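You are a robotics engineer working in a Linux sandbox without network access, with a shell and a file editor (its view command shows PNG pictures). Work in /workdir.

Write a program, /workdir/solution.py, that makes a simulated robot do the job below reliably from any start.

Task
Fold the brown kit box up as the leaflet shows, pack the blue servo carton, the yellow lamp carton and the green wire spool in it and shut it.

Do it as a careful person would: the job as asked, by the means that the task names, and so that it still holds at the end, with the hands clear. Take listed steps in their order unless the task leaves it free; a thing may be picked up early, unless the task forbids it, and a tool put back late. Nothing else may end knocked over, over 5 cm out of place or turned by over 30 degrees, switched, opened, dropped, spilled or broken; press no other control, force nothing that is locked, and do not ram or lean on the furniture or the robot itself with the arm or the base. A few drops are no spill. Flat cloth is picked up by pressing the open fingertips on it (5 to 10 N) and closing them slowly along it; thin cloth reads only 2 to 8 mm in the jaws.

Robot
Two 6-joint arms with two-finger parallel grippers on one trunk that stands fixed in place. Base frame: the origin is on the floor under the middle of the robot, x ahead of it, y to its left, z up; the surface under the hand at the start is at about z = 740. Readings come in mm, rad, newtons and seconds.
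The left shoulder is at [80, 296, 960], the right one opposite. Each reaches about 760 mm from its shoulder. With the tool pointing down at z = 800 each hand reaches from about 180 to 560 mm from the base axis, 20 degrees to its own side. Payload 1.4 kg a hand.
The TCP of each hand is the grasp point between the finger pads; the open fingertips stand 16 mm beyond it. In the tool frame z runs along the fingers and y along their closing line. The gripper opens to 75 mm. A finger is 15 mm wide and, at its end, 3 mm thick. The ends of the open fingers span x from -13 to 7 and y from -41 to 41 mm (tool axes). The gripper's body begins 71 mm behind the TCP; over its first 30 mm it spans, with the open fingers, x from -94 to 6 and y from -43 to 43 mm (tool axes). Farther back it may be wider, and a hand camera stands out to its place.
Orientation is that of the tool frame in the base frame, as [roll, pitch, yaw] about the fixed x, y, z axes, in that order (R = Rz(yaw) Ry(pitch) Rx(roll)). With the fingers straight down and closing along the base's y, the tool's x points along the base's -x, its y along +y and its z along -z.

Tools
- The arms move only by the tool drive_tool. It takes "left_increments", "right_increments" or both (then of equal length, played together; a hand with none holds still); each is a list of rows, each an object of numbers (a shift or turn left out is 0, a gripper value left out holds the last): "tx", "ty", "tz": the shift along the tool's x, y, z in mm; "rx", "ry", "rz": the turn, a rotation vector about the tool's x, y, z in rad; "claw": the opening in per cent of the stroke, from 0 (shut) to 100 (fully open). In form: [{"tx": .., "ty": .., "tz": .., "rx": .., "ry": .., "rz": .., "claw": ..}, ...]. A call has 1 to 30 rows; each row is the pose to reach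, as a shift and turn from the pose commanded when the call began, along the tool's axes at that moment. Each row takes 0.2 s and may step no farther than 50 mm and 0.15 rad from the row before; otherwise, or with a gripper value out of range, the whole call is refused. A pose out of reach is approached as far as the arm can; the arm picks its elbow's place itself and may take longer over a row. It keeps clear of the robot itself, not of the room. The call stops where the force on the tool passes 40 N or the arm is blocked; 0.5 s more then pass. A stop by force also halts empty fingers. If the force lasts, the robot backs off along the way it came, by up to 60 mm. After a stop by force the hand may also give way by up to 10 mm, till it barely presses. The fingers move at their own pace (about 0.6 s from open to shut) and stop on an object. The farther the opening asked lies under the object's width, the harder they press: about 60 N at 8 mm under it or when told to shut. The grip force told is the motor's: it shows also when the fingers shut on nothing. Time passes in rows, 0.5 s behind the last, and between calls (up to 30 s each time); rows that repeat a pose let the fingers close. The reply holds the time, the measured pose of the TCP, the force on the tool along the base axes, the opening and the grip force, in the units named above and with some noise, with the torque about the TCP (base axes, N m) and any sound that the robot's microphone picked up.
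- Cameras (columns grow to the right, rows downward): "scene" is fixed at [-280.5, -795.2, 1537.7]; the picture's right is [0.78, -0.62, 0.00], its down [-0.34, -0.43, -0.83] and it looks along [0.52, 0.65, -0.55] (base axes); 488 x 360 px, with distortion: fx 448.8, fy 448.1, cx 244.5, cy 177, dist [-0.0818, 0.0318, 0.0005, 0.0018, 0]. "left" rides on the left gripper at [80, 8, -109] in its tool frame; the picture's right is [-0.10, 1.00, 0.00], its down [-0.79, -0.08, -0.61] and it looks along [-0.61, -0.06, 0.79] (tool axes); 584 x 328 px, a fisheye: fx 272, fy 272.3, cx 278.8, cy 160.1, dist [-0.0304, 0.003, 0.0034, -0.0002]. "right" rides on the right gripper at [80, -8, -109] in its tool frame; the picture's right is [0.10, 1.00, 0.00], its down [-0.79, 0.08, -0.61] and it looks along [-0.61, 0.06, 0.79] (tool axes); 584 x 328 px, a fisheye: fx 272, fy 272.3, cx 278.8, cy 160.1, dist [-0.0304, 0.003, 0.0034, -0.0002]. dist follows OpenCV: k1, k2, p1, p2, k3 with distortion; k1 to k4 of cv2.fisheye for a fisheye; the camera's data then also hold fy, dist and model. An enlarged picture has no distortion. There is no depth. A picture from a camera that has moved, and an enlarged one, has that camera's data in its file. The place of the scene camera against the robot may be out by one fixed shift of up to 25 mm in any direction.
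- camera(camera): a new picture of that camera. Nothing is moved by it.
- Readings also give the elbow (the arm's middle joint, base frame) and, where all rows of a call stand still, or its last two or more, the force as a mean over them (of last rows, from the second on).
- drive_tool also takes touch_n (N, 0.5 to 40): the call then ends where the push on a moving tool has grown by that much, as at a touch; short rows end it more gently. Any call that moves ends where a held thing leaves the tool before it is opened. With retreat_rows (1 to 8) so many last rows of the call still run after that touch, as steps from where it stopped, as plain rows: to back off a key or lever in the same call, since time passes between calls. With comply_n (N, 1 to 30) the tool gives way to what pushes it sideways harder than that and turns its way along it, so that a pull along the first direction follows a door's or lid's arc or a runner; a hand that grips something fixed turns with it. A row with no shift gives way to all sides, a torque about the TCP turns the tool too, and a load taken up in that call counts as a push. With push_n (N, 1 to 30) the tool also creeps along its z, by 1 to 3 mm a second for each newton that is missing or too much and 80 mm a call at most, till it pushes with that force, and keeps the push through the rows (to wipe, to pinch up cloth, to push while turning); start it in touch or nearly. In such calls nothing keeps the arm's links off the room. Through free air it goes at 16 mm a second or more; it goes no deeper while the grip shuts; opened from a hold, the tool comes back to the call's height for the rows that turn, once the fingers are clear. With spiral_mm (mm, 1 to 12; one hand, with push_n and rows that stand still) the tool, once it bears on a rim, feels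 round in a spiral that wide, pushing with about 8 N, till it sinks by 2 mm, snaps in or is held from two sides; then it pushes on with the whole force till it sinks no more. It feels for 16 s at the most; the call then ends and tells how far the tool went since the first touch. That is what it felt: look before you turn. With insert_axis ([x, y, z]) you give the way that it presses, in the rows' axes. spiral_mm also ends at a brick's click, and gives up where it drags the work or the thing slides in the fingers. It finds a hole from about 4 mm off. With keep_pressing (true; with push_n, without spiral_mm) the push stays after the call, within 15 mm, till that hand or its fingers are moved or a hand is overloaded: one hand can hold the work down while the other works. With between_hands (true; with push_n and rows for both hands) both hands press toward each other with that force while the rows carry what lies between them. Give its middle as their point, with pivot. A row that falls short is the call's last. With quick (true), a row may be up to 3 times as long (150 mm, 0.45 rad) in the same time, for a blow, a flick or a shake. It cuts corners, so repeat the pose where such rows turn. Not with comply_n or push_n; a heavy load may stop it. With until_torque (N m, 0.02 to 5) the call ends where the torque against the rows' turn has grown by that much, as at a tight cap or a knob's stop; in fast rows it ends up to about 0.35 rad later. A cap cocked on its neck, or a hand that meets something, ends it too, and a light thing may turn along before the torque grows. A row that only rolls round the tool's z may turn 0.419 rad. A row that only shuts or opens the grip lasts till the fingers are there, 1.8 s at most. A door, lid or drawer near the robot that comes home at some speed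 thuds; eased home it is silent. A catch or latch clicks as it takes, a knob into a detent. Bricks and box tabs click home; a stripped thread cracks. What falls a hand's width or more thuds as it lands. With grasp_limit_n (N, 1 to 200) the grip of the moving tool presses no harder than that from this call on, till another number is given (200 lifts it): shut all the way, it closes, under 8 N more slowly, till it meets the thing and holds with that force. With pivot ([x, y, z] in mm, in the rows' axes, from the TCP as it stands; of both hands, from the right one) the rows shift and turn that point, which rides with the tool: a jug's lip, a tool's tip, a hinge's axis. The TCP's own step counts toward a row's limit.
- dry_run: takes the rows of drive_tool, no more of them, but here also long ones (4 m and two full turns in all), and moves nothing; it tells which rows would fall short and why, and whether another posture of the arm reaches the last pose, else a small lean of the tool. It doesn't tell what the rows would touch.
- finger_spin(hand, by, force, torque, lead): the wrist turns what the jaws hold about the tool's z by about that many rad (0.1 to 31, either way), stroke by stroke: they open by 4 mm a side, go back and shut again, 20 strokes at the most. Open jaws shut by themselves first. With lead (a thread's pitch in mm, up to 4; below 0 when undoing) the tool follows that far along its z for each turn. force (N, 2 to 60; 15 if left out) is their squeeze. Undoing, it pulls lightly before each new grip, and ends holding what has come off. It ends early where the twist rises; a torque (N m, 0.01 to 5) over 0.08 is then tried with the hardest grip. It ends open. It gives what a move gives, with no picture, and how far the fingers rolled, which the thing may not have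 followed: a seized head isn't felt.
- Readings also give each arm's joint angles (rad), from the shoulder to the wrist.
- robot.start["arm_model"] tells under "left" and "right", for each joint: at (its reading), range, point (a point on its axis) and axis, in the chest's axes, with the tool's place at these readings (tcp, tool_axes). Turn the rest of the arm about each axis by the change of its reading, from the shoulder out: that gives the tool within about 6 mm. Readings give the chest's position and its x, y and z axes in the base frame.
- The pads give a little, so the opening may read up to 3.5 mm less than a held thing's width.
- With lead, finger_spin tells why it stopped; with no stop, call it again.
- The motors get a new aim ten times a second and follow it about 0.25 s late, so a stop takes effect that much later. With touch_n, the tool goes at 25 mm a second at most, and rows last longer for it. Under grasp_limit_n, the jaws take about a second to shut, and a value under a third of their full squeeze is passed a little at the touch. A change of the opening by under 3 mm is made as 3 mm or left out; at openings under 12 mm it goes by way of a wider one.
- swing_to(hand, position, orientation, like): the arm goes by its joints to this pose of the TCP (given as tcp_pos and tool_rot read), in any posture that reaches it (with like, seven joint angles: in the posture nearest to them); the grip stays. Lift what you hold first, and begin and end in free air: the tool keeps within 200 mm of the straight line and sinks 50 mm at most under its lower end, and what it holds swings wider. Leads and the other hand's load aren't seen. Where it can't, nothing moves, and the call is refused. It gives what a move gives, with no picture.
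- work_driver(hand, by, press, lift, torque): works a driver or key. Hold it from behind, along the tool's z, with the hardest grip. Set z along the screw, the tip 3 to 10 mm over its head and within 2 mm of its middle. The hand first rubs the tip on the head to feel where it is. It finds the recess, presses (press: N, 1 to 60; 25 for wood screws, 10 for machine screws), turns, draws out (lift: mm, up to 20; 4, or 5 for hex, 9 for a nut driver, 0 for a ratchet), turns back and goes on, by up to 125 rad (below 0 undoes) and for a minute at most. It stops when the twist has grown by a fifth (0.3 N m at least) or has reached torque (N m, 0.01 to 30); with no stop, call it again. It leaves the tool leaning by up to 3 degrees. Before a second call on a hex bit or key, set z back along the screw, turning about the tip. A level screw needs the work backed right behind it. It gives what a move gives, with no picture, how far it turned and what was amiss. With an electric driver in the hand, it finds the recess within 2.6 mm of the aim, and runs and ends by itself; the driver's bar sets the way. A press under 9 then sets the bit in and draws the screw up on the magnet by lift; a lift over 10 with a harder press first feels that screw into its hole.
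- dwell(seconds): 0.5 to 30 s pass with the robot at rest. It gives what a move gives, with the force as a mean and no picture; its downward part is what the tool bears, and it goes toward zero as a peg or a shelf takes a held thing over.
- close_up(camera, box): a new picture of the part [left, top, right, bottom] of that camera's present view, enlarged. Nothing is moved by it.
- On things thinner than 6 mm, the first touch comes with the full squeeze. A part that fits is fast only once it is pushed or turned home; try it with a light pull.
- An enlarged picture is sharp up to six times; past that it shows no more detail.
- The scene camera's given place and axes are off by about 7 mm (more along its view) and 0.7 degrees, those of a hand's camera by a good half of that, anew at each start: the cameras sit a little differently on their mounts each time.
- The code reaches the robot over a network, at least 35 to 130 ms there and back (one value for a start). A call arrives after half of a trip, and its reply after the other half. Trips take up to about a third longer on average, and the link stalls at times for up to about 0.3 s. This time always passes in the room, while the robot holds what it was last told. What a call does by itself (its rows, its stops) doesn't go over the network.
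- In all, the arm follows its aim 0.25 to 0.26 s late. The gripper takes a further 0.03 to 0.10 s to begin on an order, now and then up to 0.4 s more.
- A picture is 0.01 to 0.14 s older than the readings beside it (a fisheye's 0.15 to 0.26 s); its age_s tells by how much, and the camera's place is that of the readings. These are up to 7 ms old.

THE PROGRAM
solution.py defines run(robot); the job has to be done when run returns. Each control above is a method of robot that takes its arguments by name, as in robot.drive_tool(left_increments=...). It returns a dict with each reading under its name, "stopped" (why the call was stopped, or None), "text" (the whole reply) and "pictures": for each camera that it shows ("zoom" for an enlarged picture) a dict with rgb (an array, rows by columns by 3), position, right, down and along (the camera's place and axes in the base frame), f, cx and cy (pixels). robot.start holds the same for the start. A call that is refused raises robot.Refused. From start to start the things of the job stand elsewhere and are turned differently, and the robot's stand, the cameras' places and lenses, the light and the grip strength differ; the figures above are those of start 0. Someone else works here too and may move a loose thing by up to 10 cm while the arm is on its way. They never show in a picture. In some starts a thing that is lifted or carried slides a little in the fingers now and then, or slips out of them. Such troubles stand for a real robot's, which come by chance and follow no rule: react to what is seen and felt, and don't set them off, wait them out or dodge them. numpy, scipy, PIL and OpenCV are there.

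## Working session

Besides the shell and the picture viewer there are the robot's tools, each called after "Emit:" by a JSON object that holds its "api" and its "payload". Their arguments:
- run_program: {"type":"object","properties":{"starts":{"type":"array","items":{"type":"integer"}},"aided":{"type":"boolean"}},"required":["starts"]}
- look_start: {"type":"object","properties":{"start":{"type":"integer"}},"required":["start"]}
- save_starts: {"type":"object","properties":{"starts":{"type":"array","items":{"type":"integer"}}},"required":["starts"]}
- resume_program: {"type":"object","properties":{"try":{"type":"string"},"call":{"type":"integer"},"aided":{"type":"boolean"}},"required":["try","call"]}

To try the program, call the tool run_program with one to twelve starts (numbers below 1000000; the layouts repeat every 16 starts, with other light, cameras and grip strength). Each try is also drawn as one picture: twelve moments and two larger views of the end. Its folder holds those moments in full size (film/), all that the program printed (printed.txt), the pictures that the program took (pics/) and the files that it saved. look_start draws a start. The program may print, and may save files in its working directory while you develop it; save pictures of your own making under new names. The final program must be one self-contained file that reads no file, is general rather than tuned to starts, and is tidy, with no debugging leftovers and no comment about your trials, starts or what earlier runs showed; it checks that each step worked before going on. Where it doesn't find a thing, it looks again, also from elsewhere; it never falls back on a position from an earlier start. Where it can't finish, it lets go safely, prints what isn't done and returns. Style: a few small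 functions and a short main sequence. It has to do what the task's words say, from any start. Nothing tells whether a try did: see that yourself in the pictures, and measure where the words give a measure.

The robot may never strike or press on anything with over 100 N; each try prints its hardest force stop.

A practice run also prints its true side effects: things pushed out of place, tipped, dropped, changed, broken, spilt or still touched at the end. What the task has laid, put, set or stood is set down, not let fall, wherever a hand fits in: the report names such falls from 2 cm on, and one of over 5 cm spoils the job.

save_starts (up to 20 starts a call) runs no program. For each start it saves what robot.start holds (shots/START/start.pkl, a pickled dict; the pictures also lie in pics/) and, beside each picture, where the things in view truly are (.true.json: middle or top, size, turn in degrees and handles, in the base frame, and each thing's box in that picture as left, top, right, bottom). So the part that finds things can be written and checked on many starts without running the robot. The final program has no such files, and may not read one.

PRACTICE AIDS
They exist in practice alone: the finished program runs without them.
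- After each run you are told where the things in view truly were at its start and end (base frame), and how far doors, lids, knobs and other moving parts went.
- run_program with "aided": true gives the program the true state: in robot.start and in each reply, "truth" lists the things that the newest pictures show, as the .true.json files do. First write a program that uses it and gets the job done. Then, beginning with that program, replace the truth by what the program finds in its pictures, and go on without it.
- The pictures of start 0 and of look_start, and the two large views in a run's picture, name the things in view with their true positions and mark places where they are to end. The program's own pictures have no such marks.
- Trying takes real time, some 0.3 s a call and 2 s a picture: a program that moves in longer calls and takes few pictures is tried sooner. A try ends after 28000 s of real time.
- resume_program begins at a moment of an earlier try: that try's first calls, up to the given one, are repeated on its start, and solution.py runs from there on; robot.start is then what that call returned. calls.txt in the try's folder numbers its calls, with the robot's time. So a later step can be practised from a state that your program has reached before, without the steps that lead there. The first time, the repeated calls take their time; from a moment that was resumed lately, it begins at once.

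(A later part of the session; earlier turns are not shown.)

```bash
cd /workdir/dev; cat p1_geom.py p2_cam.py p3_box.py
```

```text
from copy import copy
from functools import cached_property
from typing import Callable, NamedTuple

import cv2
import numpy as np
from numpy.linalg import inv, norm
from scipy.ndimage import map_coordinates, minimum_filter1d
from scipy.spatial.transform import Rotation

TABLE_Z = 740.0
X, Y, Z = np.eye(3)
CROSS = np.swapaxes(np.cross(np.eye(3)[:, None], np.eye(3)), 1, 2)


# ---------------------------------------------------------------- rigid frames

def frame(position=(0, 0, 0), rotation=np.eye(3)):
    """One pose, or an array of poses."""
    T = np.zeros(np.broadcast_shapes(np.shape(position)[:-1], np.shape(rotation)[:-2]) + (4, 4))
    T[..., :3, :3], T[..., :3, 3], T[..., 3, 3] = rotation, position, 1
    return T


def rot(axis, degrees):
    angle = np.radians(degrees)[..., None, None]
    K = (CROSS @ unit(axis)[..., None, :, None])[..., 0]
    return np.eye(3) + np.sin(angle) * K + (1 - np.cos(angle)) * K @ K


def unit(v):
    return np.asarray(v, float) / (norm(v, axis=-1, keepdims=True) + 1e-12)


def dot(a, b):
    return (a * b).sum(-1)


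def exp6(v):
    return frame(v[:3], Rotation.from_rotvec(v[3:6]).as_matrix())


def log6(T):
    return np.r_[T[:3, 3], Rotation.from_matrix(T[:3, :3]).as_rotvec()]


def apply(T, points):
    """One point or an array of them, carried by one pose or by each of many."""
    shift = T[..., :3, 3] if T.ndim == 2 or np.ndim(points) == 1 else T[..., None, :3, 3]
    return np.asarray(points, float) @ np.swapaxes(T[..., :3, :3], -1, -2) + shift


def grid(*values):
    """All combinations, as one array for each list of values."""
    return [a.ravel() for a in np.meshgrid(*values, indexing="ij")]


def level(x, y, yaw, z=0.0):
    """Poses that are shifted and turned about the vertical."""
    return frame(np.stack(np.broadcast_arrays(x, y, z), -1), rot(Z, yaw))


def yaw_of(T):
    return np.degrees(np.arctan2(T[..., 1, 0], T[..., 0, 0]))


class Block(NamedTuple):
    """A cuboid: its frame, and two opposite corners in it."""
    pose: np.ndarray
    low: tuple
    high: tuple


def distances(blocks, points):
    """From points (..., 3) to each of the blocks."""
    poses, low, high = map(np.array, zip(*blocks))
    T = inv(poses)
    local = (points @ T[:, :3, :3].reshape(-1, 3).T).reshape(*points.shape[:-1], len(T), 3) + T[:, :3, 3]
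    outside = local - np.clip(local, low, high)
    return np.sqrt(np.einsum("...k,...k", outside, outside))


# ---------------------------------------------------------------- kinematics

class Chain:
    """Forward and inverse kinematics of one arm, from the robot's own arm model."""

    JOINTS = [0, 1, 3, 4, 5, 6]
    FINGER_BALLS, UPPER_BALLS = 8, 3
    MASSES = (0.0, 1.5, 1.0, 0.5, 0.4, 0.7)

    def __init__(self, start, side):
        model = start["arm_model"][side]
        chest = frame(start["chest position"], np.transpose(start["chest axes"]))
        self.at = np.array(model["at"])[self.JOINTS]
        self.low, self.high = np.array(model["range"])[self.JOINTS].T
        self.points = apply(chest, model["point"])[self.JOINTS]
        self.axes = unit(model["axis"])[self.JOINTS] @ chest[:3, :3].T
        self.tool = chest @ frame(model["tcp"], Rotation.from_matrix(np.transpose(model["tool_axes"])).as_matrix())
        self.sign, self.offsets, self.stand = np.sign(self.axes[0, 2]), np.zeros(6), np.eye(4)
        tool, p, _ = self.joints(np.array([0, 0, 0, 0, np.pi / 2, 0]))
        self.base = p[0, :2]
        self.shoulder = np.array([p[1, 0] - p[0, 0], p[1, 2]])
        self.upper, self.lower, self.link = norm(p[2] - p[1]), norm(p[3] - p[2]), p[4, 2] - p[3, 2]
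        self.bend = np.arctan2(p[3, 0] - p[2, 0], p[3, 2] - p[2, 2])
        self.wrist = apply(inv(tool), p[3] + self.link * Z)

    def correct(self, offsets, shift, lean):
        """Give the joints offsets and the stand a lean, such that the tool lies by this shift from where it read at the start."""
        self.offsets, self.stand = offsets, np.eye(4)
        self.stand = frame(self.tool[:3, 3] + shift, rot(Y, lean)) @ frame(-self.pose(self.at)[:3, 3])

    def joints(self, q):
        """Tool pose, and a point on each joint's axis with the axis' direction, for joint angles (..., 6)."""
        turns = rot(self.axes, np.degrees(q + self.offsets - self.at))
        T = frame(self.points - (turns @ self.points[..., None])[..., 0], turns)
        for k in range(6):
            T[..., k, :, :] = (T[..., k - 1, :, :] if k else self.stand) @ T[..., k, :, :]
        points, axes = ((T[..., :3, :3] @ v[..., None])[..., 0] for v in (self.points, self.axes))
        return T[..., 5, :, :] @ self.tool, points + T[..., :3, 3], axes

    def pose(self, q):
        return self.joints(q)[0]

    def sweep(self, start, end):
        """Tool poses from one set of joint angles to another, a row apart."""
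        rate = [self.jacobian(start + k * (end - start)) @ (end - start) for k in (0, 0.5, 1)]
        count = int(max(max(norm(v[:3]) / 40, norm(v[3:]) / 0.118) for v in rate)) + 1
        return self.pose(np.linspace(start, end, count + 1)[1:])

    def jacobian(self, q):
        T, points, axes = self.joints(q)
        return np.c_[np.cross(axes, T[:3, 3] - points), axes].T

    def gravity(self, q):
        """Rough torque of the links' weight on each joint, in N m."""
        T, points, axes = self.joints(q)
        ends = np.vstack([points[1:], apply(T, (-44, 0, -60))])
        moments = np.cross((points + ends)[None] / 2 - points[:, None], -Z) * np.array(self.MASSES)[:, None]
        return 0.0098 * np.triu(np.einsum("jmk,jk->jm", moments, axes)).sum(1)

    def solve(self, T):
        """Joint angles for tool poses (..., 4, 4) and the room left to the nearest limit, in rad."""
        T = inv(self.stand) @ T
        w = apply(T, self.wrist)
        heading = np.arctan2(w[..., 1] - self.base[1], w[..., 0] - self.base[0])
        c, s = np.cos(heading), np.sin(heading)
        x, z = (np.stack([c * T[..., 0, k] + s * T[..., 1, k], c * T[..., 1, k] - s * T[..., 0, k], T[..., 2, k]], -1)
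                for k in (0, 2))
        pitch = np.arctan2(z[..., 0], z[..., 2]) % (2 * np.pi)
        x0 = np.stack([np.cos(pitch), 0 * pitch, -np.sin(pitch)], -1)
        roll = np.arctan2((x * np.cross(z, x0)).sum(-1), (x * x0).sum(-1))
        r = norm(w[..., :2] - self.base, axis=-1) - self.shoulder[0] - self.link * np.sin(pitch)
        h = w[..., 2] - self.shoulder[1] - self.link * np.cos(pitch)
        cosine = (r * r + h * h - self.upper ** 2 - self.lower ** 2) / (2 * self.upper * self.lower)
        knee = np.arccos(np.clip(cosine, -1, 1))
        lift = np.arctan2(r, h) - np.arctan2(self.lower * np.sin(knee), self.upper + self.lower * np.cos(knee))
        elbow = knee - self.bend
        q = np.stack([self.sign * heading, lift, elbow, pitch - lift - elbow,
                      np.pi / 2 - self.sign * np.arcsin(np.clip(z[..., 1], -1, 1)), self.sign * roll], -1) - self.offsets
        room = np.minimum(q - self.low, self.high - q).min(-1)
        return q, np.minimum(room, np.where(cosine < 1, (knee - 0.25) / 2, 0.875 - cosine))

    def balls(self, T, opening):
        """Balls (x, y, z, radius) that cover the hand, the wrist and the forearm at tool poses (..., 4, 4)."""
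        half = opening / 2
        finger = np.array([(-1, half + 1.5, 11, 6), (-6, half + 3, -3, 11), (-8, half + 6, -25, 15), (-28, half + 7, -33, 13)])
        body = [*[(x, y, -57, 17) for x in (-9, -33, -57, -80) for y in (-half - 14, half + 14)],
                *[(x, y, -78, 20) for x in (-12, -44, -79) for y in (-30, 30)], (-80, 0, -102, 18),
                *[(-44, 0, z, 32) for z in (-105, -140, -175)],
                *[(x, 0, -124, 13) for x in (5, 30, 55)], (90, -8 * self.sign, -122, 36)]
        hand = np.vstack([finger, finger * (1, -1, 1, 1), body])
        q = self.solve(T)[0] + self.offsets
        heading, lift, pitch = self.sign * q[..., :1], q[..., 1:2], q[..., 1:4].sum(-1, keepdims=True)
        out = np.cos(heading) * X + np.sin(heading) * Y
        link, across = np.sin(pitch) * out + np.cos(pitch) * Z, np.sin(pitch) * Z - np.cos(pitch) * out
        wrist = apply(inv(self.stand), apply(T, self.wrist))
        knuckle = wrist - self.link * link
        shoulder = np.r_[self.base, self.shoulder[1]] + self.shoulder[0] * out
        elbow = shoulder + self.upper * (np.sin(lift) * out + np.cos(lift) * Z)
        arm = [wrist + 70 * across, knuckle + 25 * link + 55 * across, *np.linspace(knuckle, elbow, 6), *np.linspace(elbow, shoulder, 6)[1:4]]
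        centres = np.concatenate([apply(T, hand[:, :3]), apply(self.stand, np.stack(arm, -2))], -2)
        radii = np.r_[hand[:, 3], 42, 35, [47] * 9]
        return np.concatenate([centres, np.broadcast_to(radii[:, None], centres.shape[:-1] + (1,))], -1)


def gap(a, b):
    """Least distance between two sets of balls."""
    p, q = a[..., :3], np.swapaxes(b[..., :3], -1, -2)
    squares = (p * p).sum(-1, keepdims=True) + (q * q).sum(-2, keepdims=True) - 2 * p @ q
    return (np.sqrt(abs(squares)) - a[..., :, None, 3] - b[..., None, :, 3]).min((-1, -2))


# ---------------------------------------------------------------- pictures

def camera_pose(picture):
    axes = np.transpose([picture["right"], picture["down"], picture["along"]])
    return frame(picture["position"], Rotation.from_matrix(axes).as_matrix())


def project(picture, points):
    """Pixels of points given in the camera's frame."""
    x, y, z = np.moveaxis(points, -1, 0)
    model, k = picture.get("model"), picture.get("dist")
    if model == "fisheye":
        r = np.hypot(x, y) + 1e-9
        t = np.arctan2(r, z)
        scale = np.where(t < 1.5, t * np.polyval([*k[::-1], 1], t * t), 50.0) / r
        a, b = x * scale, y * scale
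    else:
        a, b = x / np.maximum(z, 1e-3), y / np.maximum(z, 1e-3)
        if model == "radial":
            r2 = np.minimum(a * a + b * b, 1.0)
            g = 1 + r2 * (k[0] + r2 * (k[1] + r2 * k[4]))
            a, b = (a * g + 2 * k[2] * a * b + k[3] * (r2 + 2 * a * a),
                    b * g + k[2] * (r2 + 2 * b * b) + 2 * k[3] * a * b)
    return np.stack([picture["f"] * a + picture["cx"], picture.get("fy", picture["f"]) * b + picture["cy"]], -1)


def sample(image, pixels):
    return map_coordinates(image, [pixels[..., 1], pixels[..., 0]], order=1, mode="nearest")


def inside_picture(picture, pixels, margin=2):
    height, width = picture["rgb"].shape[:2]
    return ((pixels >= margin) & (pixels <= (width - 1 - margin, height - 1 - margin))).all(-1)


def edge_normals(picture, points, along, outward):
    """Pixels of edge points (camera's frame) and the edges' outward normals in the picture."""
    pixels = project(picture, points)
    tangent = unit(project(picture, points + 0.3 * along) - pixels)
    normal = tangent[:, ::-1] * (-1, 1)
    side = ((project(picture, points + 0.3 * outward) - pixels) * normal).sum(1)
    return pixels, normal * np.where(side < 0, -1, 1)[:, None]


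def steepest_fall(image, pixels, normal, reach):
    """Where the image falls most steeply along each normal, and by how much."""
    steps = np.arange(-reach - 1.5, reach + 1.51, 0.5)
    line = pixels[:, None] + steps[:, None] * normal[:, None]
    across = normal[:, None, ::-1] * (-1, 1)
    profile = sum(sample(image, line + k * across) for k in (-1, 0, 1)) / 3
    fall = profile[:, :-4] - profile[:, 4:]
    best = np.argmax(fall[:, 1:-1], 1) + 1
    a, b, c = (fall[np.arange(len(best)), best + k] for k in (-1, 0, 1))
    shift = steps[best + 2] + 0.5 * np.clip(0.5 * (a - c) / np.minimum(a - 2 * b + c, -1e-6), -1, 1)
    return pixels + shift[:, None] * normal, b


def robust_fit(residual, x, spread, scale, rounds=4, noise=None):
    """Gauss-Newton with outliers weighed down; x is counted in units of its spread, with a prior at zero."""
    for _ in range(rounds):
        r = residual(x * spread)
        J = np.transpose([(residual((x + 0.01 * e) * spread) - r) / 0.01 for e in np.eye(len(x))])
        w = 1 / ((noise or scale) * (1 + (r / scale) ** 2)) ** 2
        H = J.T @ (w[:, None] * J) + np.eye(len(x))
        x = x - np.linalg.solve(H, J.T @ (w * r) + x)
    return x, H


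# ---------------------------------------------------------------- the fingers in their own camera

TIP_Z, FINGER_EDGE_X = 16.0, 6.2
FINGER_SLOPE = ((-35, -25, -15, -5, 5, 14), (-45.0, -37.85, -31.35, -24.95, -18.2, -9.8))
FINGER_THICKNESS = ((-45, -32, -20, -9, -2, 5, 14), (20.3, 14.9, 9.8, 6.0, 4.9, 3.65, 2.05))


def finger_outline(opening):
    """Points of both fingers' silhouettes in the tool frame, with the directions along and out of them."""
    half, rows = opening / 2 + 0.95, []
    for z in np.arange(13, -35, -1.5):
        x, next_x = np.interp([z, z - 1], *FINGER_SLOPE)
        rows.append([(x, half, z), (next_x - x, 0, -1), -Y])
    for z in np.arange(13, -45, -1.5):
        y, next_y = np.interp([z, z - 1], *FINGER_THICKNESS)
        rows.append([(FINGER_EDGE_X, half + y, z), (0, next_y - y, -1), Y])
    rows += [[(FINGER_EDGE_X - 0.4, half + y, TIP_Z - 0.4), Y, X + Z] for y in (1.0, 1.2, 1.4, 1.6)]
    return np.swapaxes(np.vstack([rows, np.array(rows) * (1, -1, 1)]), 0, 1)


def fit_mount(picture, mount, opening):
    """The hand camera's pose in the tool frame, from the fingers' outline; and the share of it that fits."""
    points, along, outward = finger_outline(opening)
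    dark = -picture["rgb"].mean(-1)
    zoom = picture["f"] / 272
    spread, x = np.array([4, 4, 4, 0.006, 0.006, 0.006]), np.zeros(6)
    for reach in zoom * np.array([20, 13, 8, 5, 3, 2, 1.5]):
        T = inv(mount @ exp6(x * spread))
        pixels, normal = edge_normals(picture, apply(T, points), along @ T[:3, :3].T, outward @ T[:3, :3].T)
        edges, fall = steepest_fall(dark, pixels, normal, reach)
        seen = (fall > 8) & inside_picture(picture, edges)

        def residual(v):
            return ((project(picture, apply(inv(mount @ exp6(v)), points)) - edges) * normal).sum(1)[seen]

        x, _ = robust_fit(residual, x, spread, max(0.4 * zoom, reach / 5))
    return mount @ exp6(x * spread), np.sum(abs(residual(x * spread)) < 0.6 * zoom) / len(points)


# ---------------------------------------------------------------- the box

CARD = 3.0


def strip(*half):
    """A panel that is symmetric about the blank's long axis, from its right half."""
    return [*half, *[(-x, y) for x, y in half[::-1]]]


# Name: parent, a point on the crease, the way from the crease into the flat panel, outline. The box frame lies
# under the middle of the base, with x toward the right side and y toward the lid.
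PANELS = {
    "base": (None, (0, 0), (1, 0), strip((91.5, -81.5), (91.5, 81.5))),
    "front wall": ("base", (0, -81.5), (0, -1), strip((92.2, -129.5), (92.2, -81.5))),
    "wall top": ("front wall", (0, -129.5), (0, -1), strip((88.6, -136.4), (89, -129.5))),
    "inner wall": ("wall top", (0, -136.4), (0, -1),
                   strip((33, -182.1), (35, -185.2), (65, -185.2), (67, -182.1), (85.9, -182.1), (88.6, -136.4))),
    "back wall": ("base", (0, 81.5), (0, 1), strip((91.4, 81.5), (91.4, 130))),
    "lid": ("back wall", (0, 130), (0, 1), strip((87.4, 130), (87.4, 282.8))),
    "lid flap": ("lid", (0, 282.8), (0, 1), strip((82, 282.8), (70.4, 322.7))),
}
for word, s in (("right", 1), ("left", -1)):
    for name, parent, crease, way, outline in (
            ("side", "base", (91.5, 0), (1, 0), [(91.5, -78.4), (139.5, -78.4), (139.5, 78.4), (91.5, 78.4)]),
            ("front ear", word + " side", (116, -78.4), (0, -1),
             [(95.1, -137.8), (127.6, -137.8), (137.6, -117.7), (137.6, -78.4), (95.1, -78.4)]),
            ("back ear", word + " side", (116, 78.4), (0, 1),
             [(94.8, 78.4), (137.5, 78.4), (137.5, 114.1), (127.4, 134.2), (94.8, 134.2)]),
            ("lid wing", "lid", (87.4, 220), (1, 0), [(87.4, 136.1), (95.3, 138.5), (103.7, 144.2), (112.4, 154.4), (120.4, 167.4),
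                                                      (126.8, 180.8), (126.8, 260.8), (87.4, 276.2)])):
        PANELS[f"{word} {name}"] = (parent, (s * crease[0], crease[1]), (s * way[0], way[1]), [(s * x, y) for x, y in outline[::s]])


def crease_frame(name):
    """A panel's frame in the flat blank: x from its crease into it, y along the crease, z out of its inner face."""
    _, point, way, _ = PANELS[name]
    return frame((*point, CARD / 2), np.c_[(*way, 0), np.cross(Z, (*way, 0)), Z])


CREASES = list(PANELS)[1:]
JOINTS = {name: (inv(crease_frame(parent)) if parent else np.eye(4)) @ crease_frame(name) for name, (parent, *_) in PANELS.items()}
OUTLINES = {name: apply(inv(crease_frame(name)), [(x, y, CARD / 2) for x, y in PANELS[name][3]]) for name in PANELS}
BOUNDS = {name: (points.min(0) - CARD / 2 * Z, points.max(0) + CARD / 2 * Z) for name, points in OUTLINES.items()}


class Box:
    """Where the box stands and how far each crease is folded, in degrees."""

    def __init__(self, pose, angles=None):
        self.pose, self.angles = pose, {**dict.fromkeys(PANELS, 0.0), **(angles or {})}

    def folded(self, angles):
        return Box(self.pose, {**self.angles, **angles})

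    def at(self, pose):
        return Box(pose, self.angles)

    def changed(self, change):
        """The box shifted along its x and y, turned, and with each crease folded further."""
        return Box(self.pose @ level(*change[:3]),
                   {name: self.angles[name] + more for name, more in zip(CREASES, change[3:])})

    @cached_property
    def frames(self):
        frames, turns = {None: self.pose}, frame(rotation=rot(-Y, [self.angles[name] for name in PANELS]))
        for (name, (parent, *_)), turn in zip(PANELS.items(), turns):
            frames[name] = frames[parent] @ JOINTS[name] @ turn
        return {name: frames[name] for name in PANELS}

    def frame(self, name, angle=None):
        """A panel's frame in the base frame; with an angle, as if its own crease were folded that far."""
        return self.frames[name] if angle is None else self.frames[name] @ frame(rotation=rot(-Y, angle - self.angles[name]))

    def blocks(self):
        return {name: Block(pose, *BOUNDS[name]) for name, pose in self.frames.items()}
```

```bash
cd /workdir/dev; cat p4_hand.py
```

```text
# ---------------------------------------------------------------- the hands

FURNITURE = {"table": Block(np.eye(4), (-2000, -2000, 0), (2000, 2000, TABLE_Z)),
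             "shelf": Block(np.eye(4), (-200, -445, 805), (162, 445, 885)),
             "left post": Block(np.eye(4), (10, 250, 885), (115, 350, 1000)),
             "right post": Block(np.eye(4), (10, -350, 885), (115, -250, 1000))}


class Trouble(Exception):
    """A move did not work, or cannot be done as things stand."""


class Stage(NamedTuple):
    """A moment in a hand's work: the box's state, the tool's pose or a choice of poses, its opening and its push."""
    box: Box
    pose: np.ndarray
    width: float = 0
    force: np.ndarray = np.zeros(3)


class Work(NamedTuple):
    """A choice of paths for a hand: their stages for a given box, what the fingers may touch, and each path's cost."""
    stages_for: Callable
    touched: list
    cost: np.ndarray

    def path(self, box, n):
        return [stage._replace(pose=stage.pose[n]) for stage in self.stages_for(box)]


def linger(rows, count):
    return rows + rows[-1:] * count


class Hand:
    """One arm. Poses are true poses in the base frame; the readings' errors are calibrated out."""

    STIFFNESS = np.array([80.0, 80.0, 80.0, 10.0, 10.0, 10.0])
    FLEX = np.array([0, 0.0005, 0.002, 0.008, 0.008, 0])
    FRICTION = np.array([0.003, 0.006, 0.004, 0.003, 0.003, 0.004])
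    MOST_YIELD = 0.29

    def __init__(self, rig, side):
        start = rig.robot.start
        self.rig, self.side, self.nominal, self.chain = rig, side, Chain(start, side), Chain(start, side)
        self.lead, self.load = np.zeros((2, 6))
        self.command = self.reading()
        self.goal, self.width, self.unsure = self.pose(), self.opening(), True
        self.mount = inv(self.reading()) @ camera_pose(start["pictures"][side])
        self.lens = start["pictures"][side]
        self.grey = table_grey(self.lens["rgb"])

    @property
    def other(self):
        return self.rig.hands[self.side == "left"]

    def pointing(self, position, tilt, roll):
        """The pose in which the fingers point down and, by the tilt, away from the arm's base."""
        away = np.asarray(position)[..., :2] - self.chain.base
        heading = np.degrees(np.arctan2(away[..., 1], away[..., 0]))
        return frame(position, rot(Z, heading) @ rot(Y, 180 - tilt) @ rot(Z, roll))

    def reading(self):
        rotation = Rotation.from_euler("xyz", self.rig.reply[self.side + "_tool_rot"])
        return frame(self.rig.reply[self.side + "_tcp_pos"], rotation.as_matrix())

    def opening(self):
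        return self.rig.reply[self.side + "_gripper_width"]

    def balls(self, pose=None):
        return self.chain.balls(self.goal if pose is None else pose, self.width)

    def torque(self):
        """What the joints press with, from how far they trail their command."""
        lag = self.nominal.solve(self.command)[0] - self.nominal.solve(self.reading())[0]
        return self.STIFFNESS * (lag - np.clip(lag, -0.008, 0.008))

    def pose(self, reading=None):
        """The true pose now, or for an earlier reading in free air."""
        reading, torque = (self.reading(), self.torque()) if reading is None else (reading, 0)
        q = self.nominal.solve(reading)[0]
        return self.chain.pose(q + self.FLEX * (self.chain.gravity(q) - torque)) @ inv(self.nominal.pose(q)) @ reading

    def command_for(self, pose):
        q = self.chain.solve(pose)[0]
        aim = q - self.FLEX * (self.chain.gravity(q) - self.load) + self.lead + self.load / self.STIFFNESS
        return self.nominal.pose(aim) @ inv(self.chain.pose(q)) @ pose

    def plan(self, pose, width=None, force=(0, 0, 0), point=(0, 0, TIP_Z), step=20.0):
        """Commands and openings that lead to a pose in which the tool's point presses with a force.

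        Each joint is led by what its friction holds it back, and by what it yields under the force."""
        width = self.width if width is None else width
        q, end = self.chain.solve(self.goal)[0], self.chain.solve(pose)[0]
        J = self.chain.jacobian(end)
        load = J.T @ np.r_[force, np.cross(pose[:3, :3] @ point, force)] / 1000
        load /= max(1, norm(J[3:] @ (load / self.STIFFNESS)) / self.MOST_YIELD)
        d, give = log6(inv(self.goal) @ pose), J @ ((load - self.load) / self.STIFFNESS)
        count = int(max((norm(d[:3]) + norm(give[:3])) / step, (norm(d[3:]) + norm(give[3:])) / min(0.125, step * 0.008),
                        abs(width - self.width) / 40)) + 1
        start, rows = (self.goal, self.load, self.width), []
        for k in np.arange(1, count + 1) / count:
            self.goal = start[0] @ exp6(d * k)
            self.load, self.width = start[1] + k * (load - start[1]), start[2] + k * (width - start[2])
            last, q = q, self.chain.solve(self.goal)[0]
            self.lead = np.clip(self.lead + 2 * (q - last), -self.FRICTION, self.FRICTION)
            rows.append((self.command_for(self.goal), self.width))
        return rows

    def increments(self, rows):
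        steps = [[*log6(inv(self.command) @ command), np.clip(width / 0.75, 0, 100)] for command, width in rows]
        self.command = rows[-1][0]
        return {self.side + "_increments": [dict(zip(("tx", "ty", "tz", "rx", "ry", "rz", "claw"), map(float, s))) for s in steps]}

    def drive(self, rows, grip=200, others=()):
        """Play the rows, along with those of the other hand; False where the robot stopped them."""
        count = max(len(rows), len(others))
        jobs = [(hand, own + own[-1:] * (count - len(own))) for hand, own in ((self, rows), (self.other, others)) if own]
        for k in range(0, count, 30):
            call = {key: value for hand, own in jobs for key, value in hand.increments(own[k:k + 30]).items()}
            self.rig.reply = self.rig.robot.drive_tool(**call, grasp_limit_n=grip)
            cut = [hand for hand, _ in jobs if self.rig.reply["stopped"] or f"{hand.side} hand out of reach" in self.rig.reply["text"]]
            for hand in cut:
                hand.command, hand.load, hand.unsure = hand.reading(), np.zeros(6), True
                hand.goal = hand.pose()
            if cut:
                return False
        return True

    def shortfall(self, point):
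        """The force that would take the tool's point the rest of the way to its goal."""
        J = self.chain.jacobian(self.chain.solve(self.goal)[0])
        J = J[:3] + np.cross(J[3:].T, self.goal[:3, :3] @ point).T
        return np.linalg.solve(J / self.STIFFNESS @ J.T / 1000, apply(self.goal, point) - apply(self.pose(), point))

    def move(self, *poses, grip=200, **how):
        return self.drive([row for pose in poses for row in self.plan(pose, **how)], grip)

    def swing(self, pose):
        """Go through free air by the joints; this also makes the commanded pose known."""
        self.goal, self.unsure, (self.lead, self.load) = pose, False, np.zeros((2, 6))
        self.command = self.command_for(pose)
        self.rig.reply = self.rig.robot.swing_to(hand=self.side, position=self.command[:3, 3].tolist(),
                                                 orientation=Rotation.from_matrix(self.command[:3, :3]).as_euler("xyz").tolist())

    def clearance(self, poses, width, box, touched=()):
        """Least distance to the box and the other things; the fingers may touch the named ones."""
        balls, blocks = self.chain.balls(poses, width)[..., :-Chain.UPPER_BALLS, :], {**box.blocks(), **self.rig.things}
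        near = distances(blocks.values(), balls[..., :3])
        near[..., :Chain.FINGER_BALLS, [name in touched for name in blocks]] = np.inf
        return (near.min(-1) - balls[..., 3]).min(-1)

    def shortlist(self, stages, touched, cost, least=-np.inf):
        """The paths through the stages that this arm can follow, best first, and their ease: 1 is easy, 0 is at a limit.

        Their ease less their cost is above the least."""
        q, room = self.chain.solve(np.stack([stage.pose for stage in stages], 1))
        ease = np.minimum(np.minimum(room / 0.3, (2.55 - q[..., 2]) / 0.4).min(-1), 1)
        ease[abs(np.diff(q, axis=1)).max((1, 2)) > 2] = 0
        order = np.argsort(cost - ease + self.rig.random.uniform(0, 0.1, len(ease)))
        floor = np.maximum(0, least + cost)
        order, found = order[(ease > floor)[order]], np.zeros(0, int)
        while len(order) and len(found) < 150:
            some, order = order[:200], order[200:]
            for box, poses, width, force in stages:
                if not len(some):
                    break
                ease[some] = np.minimum(ease[some], self.clearance(poses[some], width, box, touched) / 6)
                some = some[(ease > floor)[some] & ((force[2] > -8) | (self.rig.inland(poses[some, :3, 3]) > 45))]
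            found = np.r_[found, some]
        found = found[np.argsort((cost - ease)[found])]
        return found, ease[found]

    def route(self, pose, width):
        """Poses along a way by the joints that keeps clear of everything; two bends in it are tried here and there."""
        start, end = self.chain.solve(self.goal)[0], self.chain.solve(pose)[0]
        avoid, random = self.other.balls(), self.rig.random
        bends, best = np.linspace(start, end, 5)[[1, 3]], (np.inf, None)
        for trial in range(300):
            tried = bends + (trial > 0) * random.normal(0, random.choice((0.05, 0.15, 0.35)), (2, 6)) * random.permutation((trial % 2, 1))[:, None]
            stops = [start, *np.clip(tried, self.chain.low + 0.08, self.chain.high - 0.08), end]
            T = np.concatenate([[self.goal], *map(self.chain.sweep, stops, stops[1:])])
            free = np.minimum(self.clearance(T, width, self.rig.box), gap(self.chain.balls(T, width), avoid) - 20)
            steps = np.arange(len(T))
            lack = np.minimum(25, np.minimum(free[0] + 2 * steps, free[-1] + 2 * steps[::-1]) - 4) - free
            if lack.clip(0).sum() + len(T) / 2 < best[0]:
                bends, best = tried, (lack.clip(0).sum() + len(T) / 2, lack.max(), [*T[1:-1], pose])
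            if best[1] <= 0:
                break
        if best[1] > 15:
            raise Trouble(f"no free way for the {self.side} hand")
        return best[2]

    def travel(self, pose, width=None):
        for step in (44, 20, 10):
            width = self.width if width is None else width
            if self.move(*self.route(pose, width), width=width, step=step):
                return self.swing(pose) if self.unsure else None
        raise Trouble(f"the {self.side} arm is blocked")

    def park(self):
        homes = self.pointing(np.array([(250, 400, 1000), (250, 320, 1010), (270, 240, 1020)]) * (1, -self.chain.sign, 1), 0, 0)
        home = homes[self.clearance(homes, 75, self.rig.box).clip(max=35).argmax()]
        if norm(log6(inv(self.goal) @ home)) > 1:
            self.travel(home)

    def let_go(self):
        """If the hand is at something, open it a little and draw it back along its fingers."""
        self.command, self.load, self.unsure = self.reading(), np.zeros(6), True
        self.goal, self.width = self.pose(), self.opening()
        if self.clearance(self.goal, self.width, self.rig.box) < 8:
            self.drive(linger(self.plan(self.goal, min(self.width + 20, 75)), 2))
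            self.move(frame(20 * Z) @ self.goal @ frame(-45 * Z))

    def sight(self, pose):
        return Sight(self.lens, pose @ self.mount, np.vstack([self.balls(pose), self.other.balls()]))

    def view(self):
        self.rig.reply = self.rig.robot.dwell(seconds=0.5)
        picture, pose = self.rig.robot.camera(camera=self.side)["pictures"][self.side], self.pose()
        return View(picture, pose @ self.mount, np.vstack([self.balls(pose), self.other.balls()]), self.grey)


class Rig:
    """The robot, its last readings, and what is known of the box, the table and the things on it."""

    def __init__(self, robot):
        self.robot, self.reply, self.random = robot, robot.start, np.random.default_rng(0)
        self.box, self.doubt = Box(np.eye(4)), dict.fromkeys(CREASES, 0.0)
        self.things, self.edge = dict(FURNITURE), np.eye(4)
        self.hands = [Hand(self, "left"), Hand(self, "right")]

    def inland(self, points):
        """How far beyond the table's near edge the points lie."""
        return apply(inv(self.edge), points)[..., 0]
```

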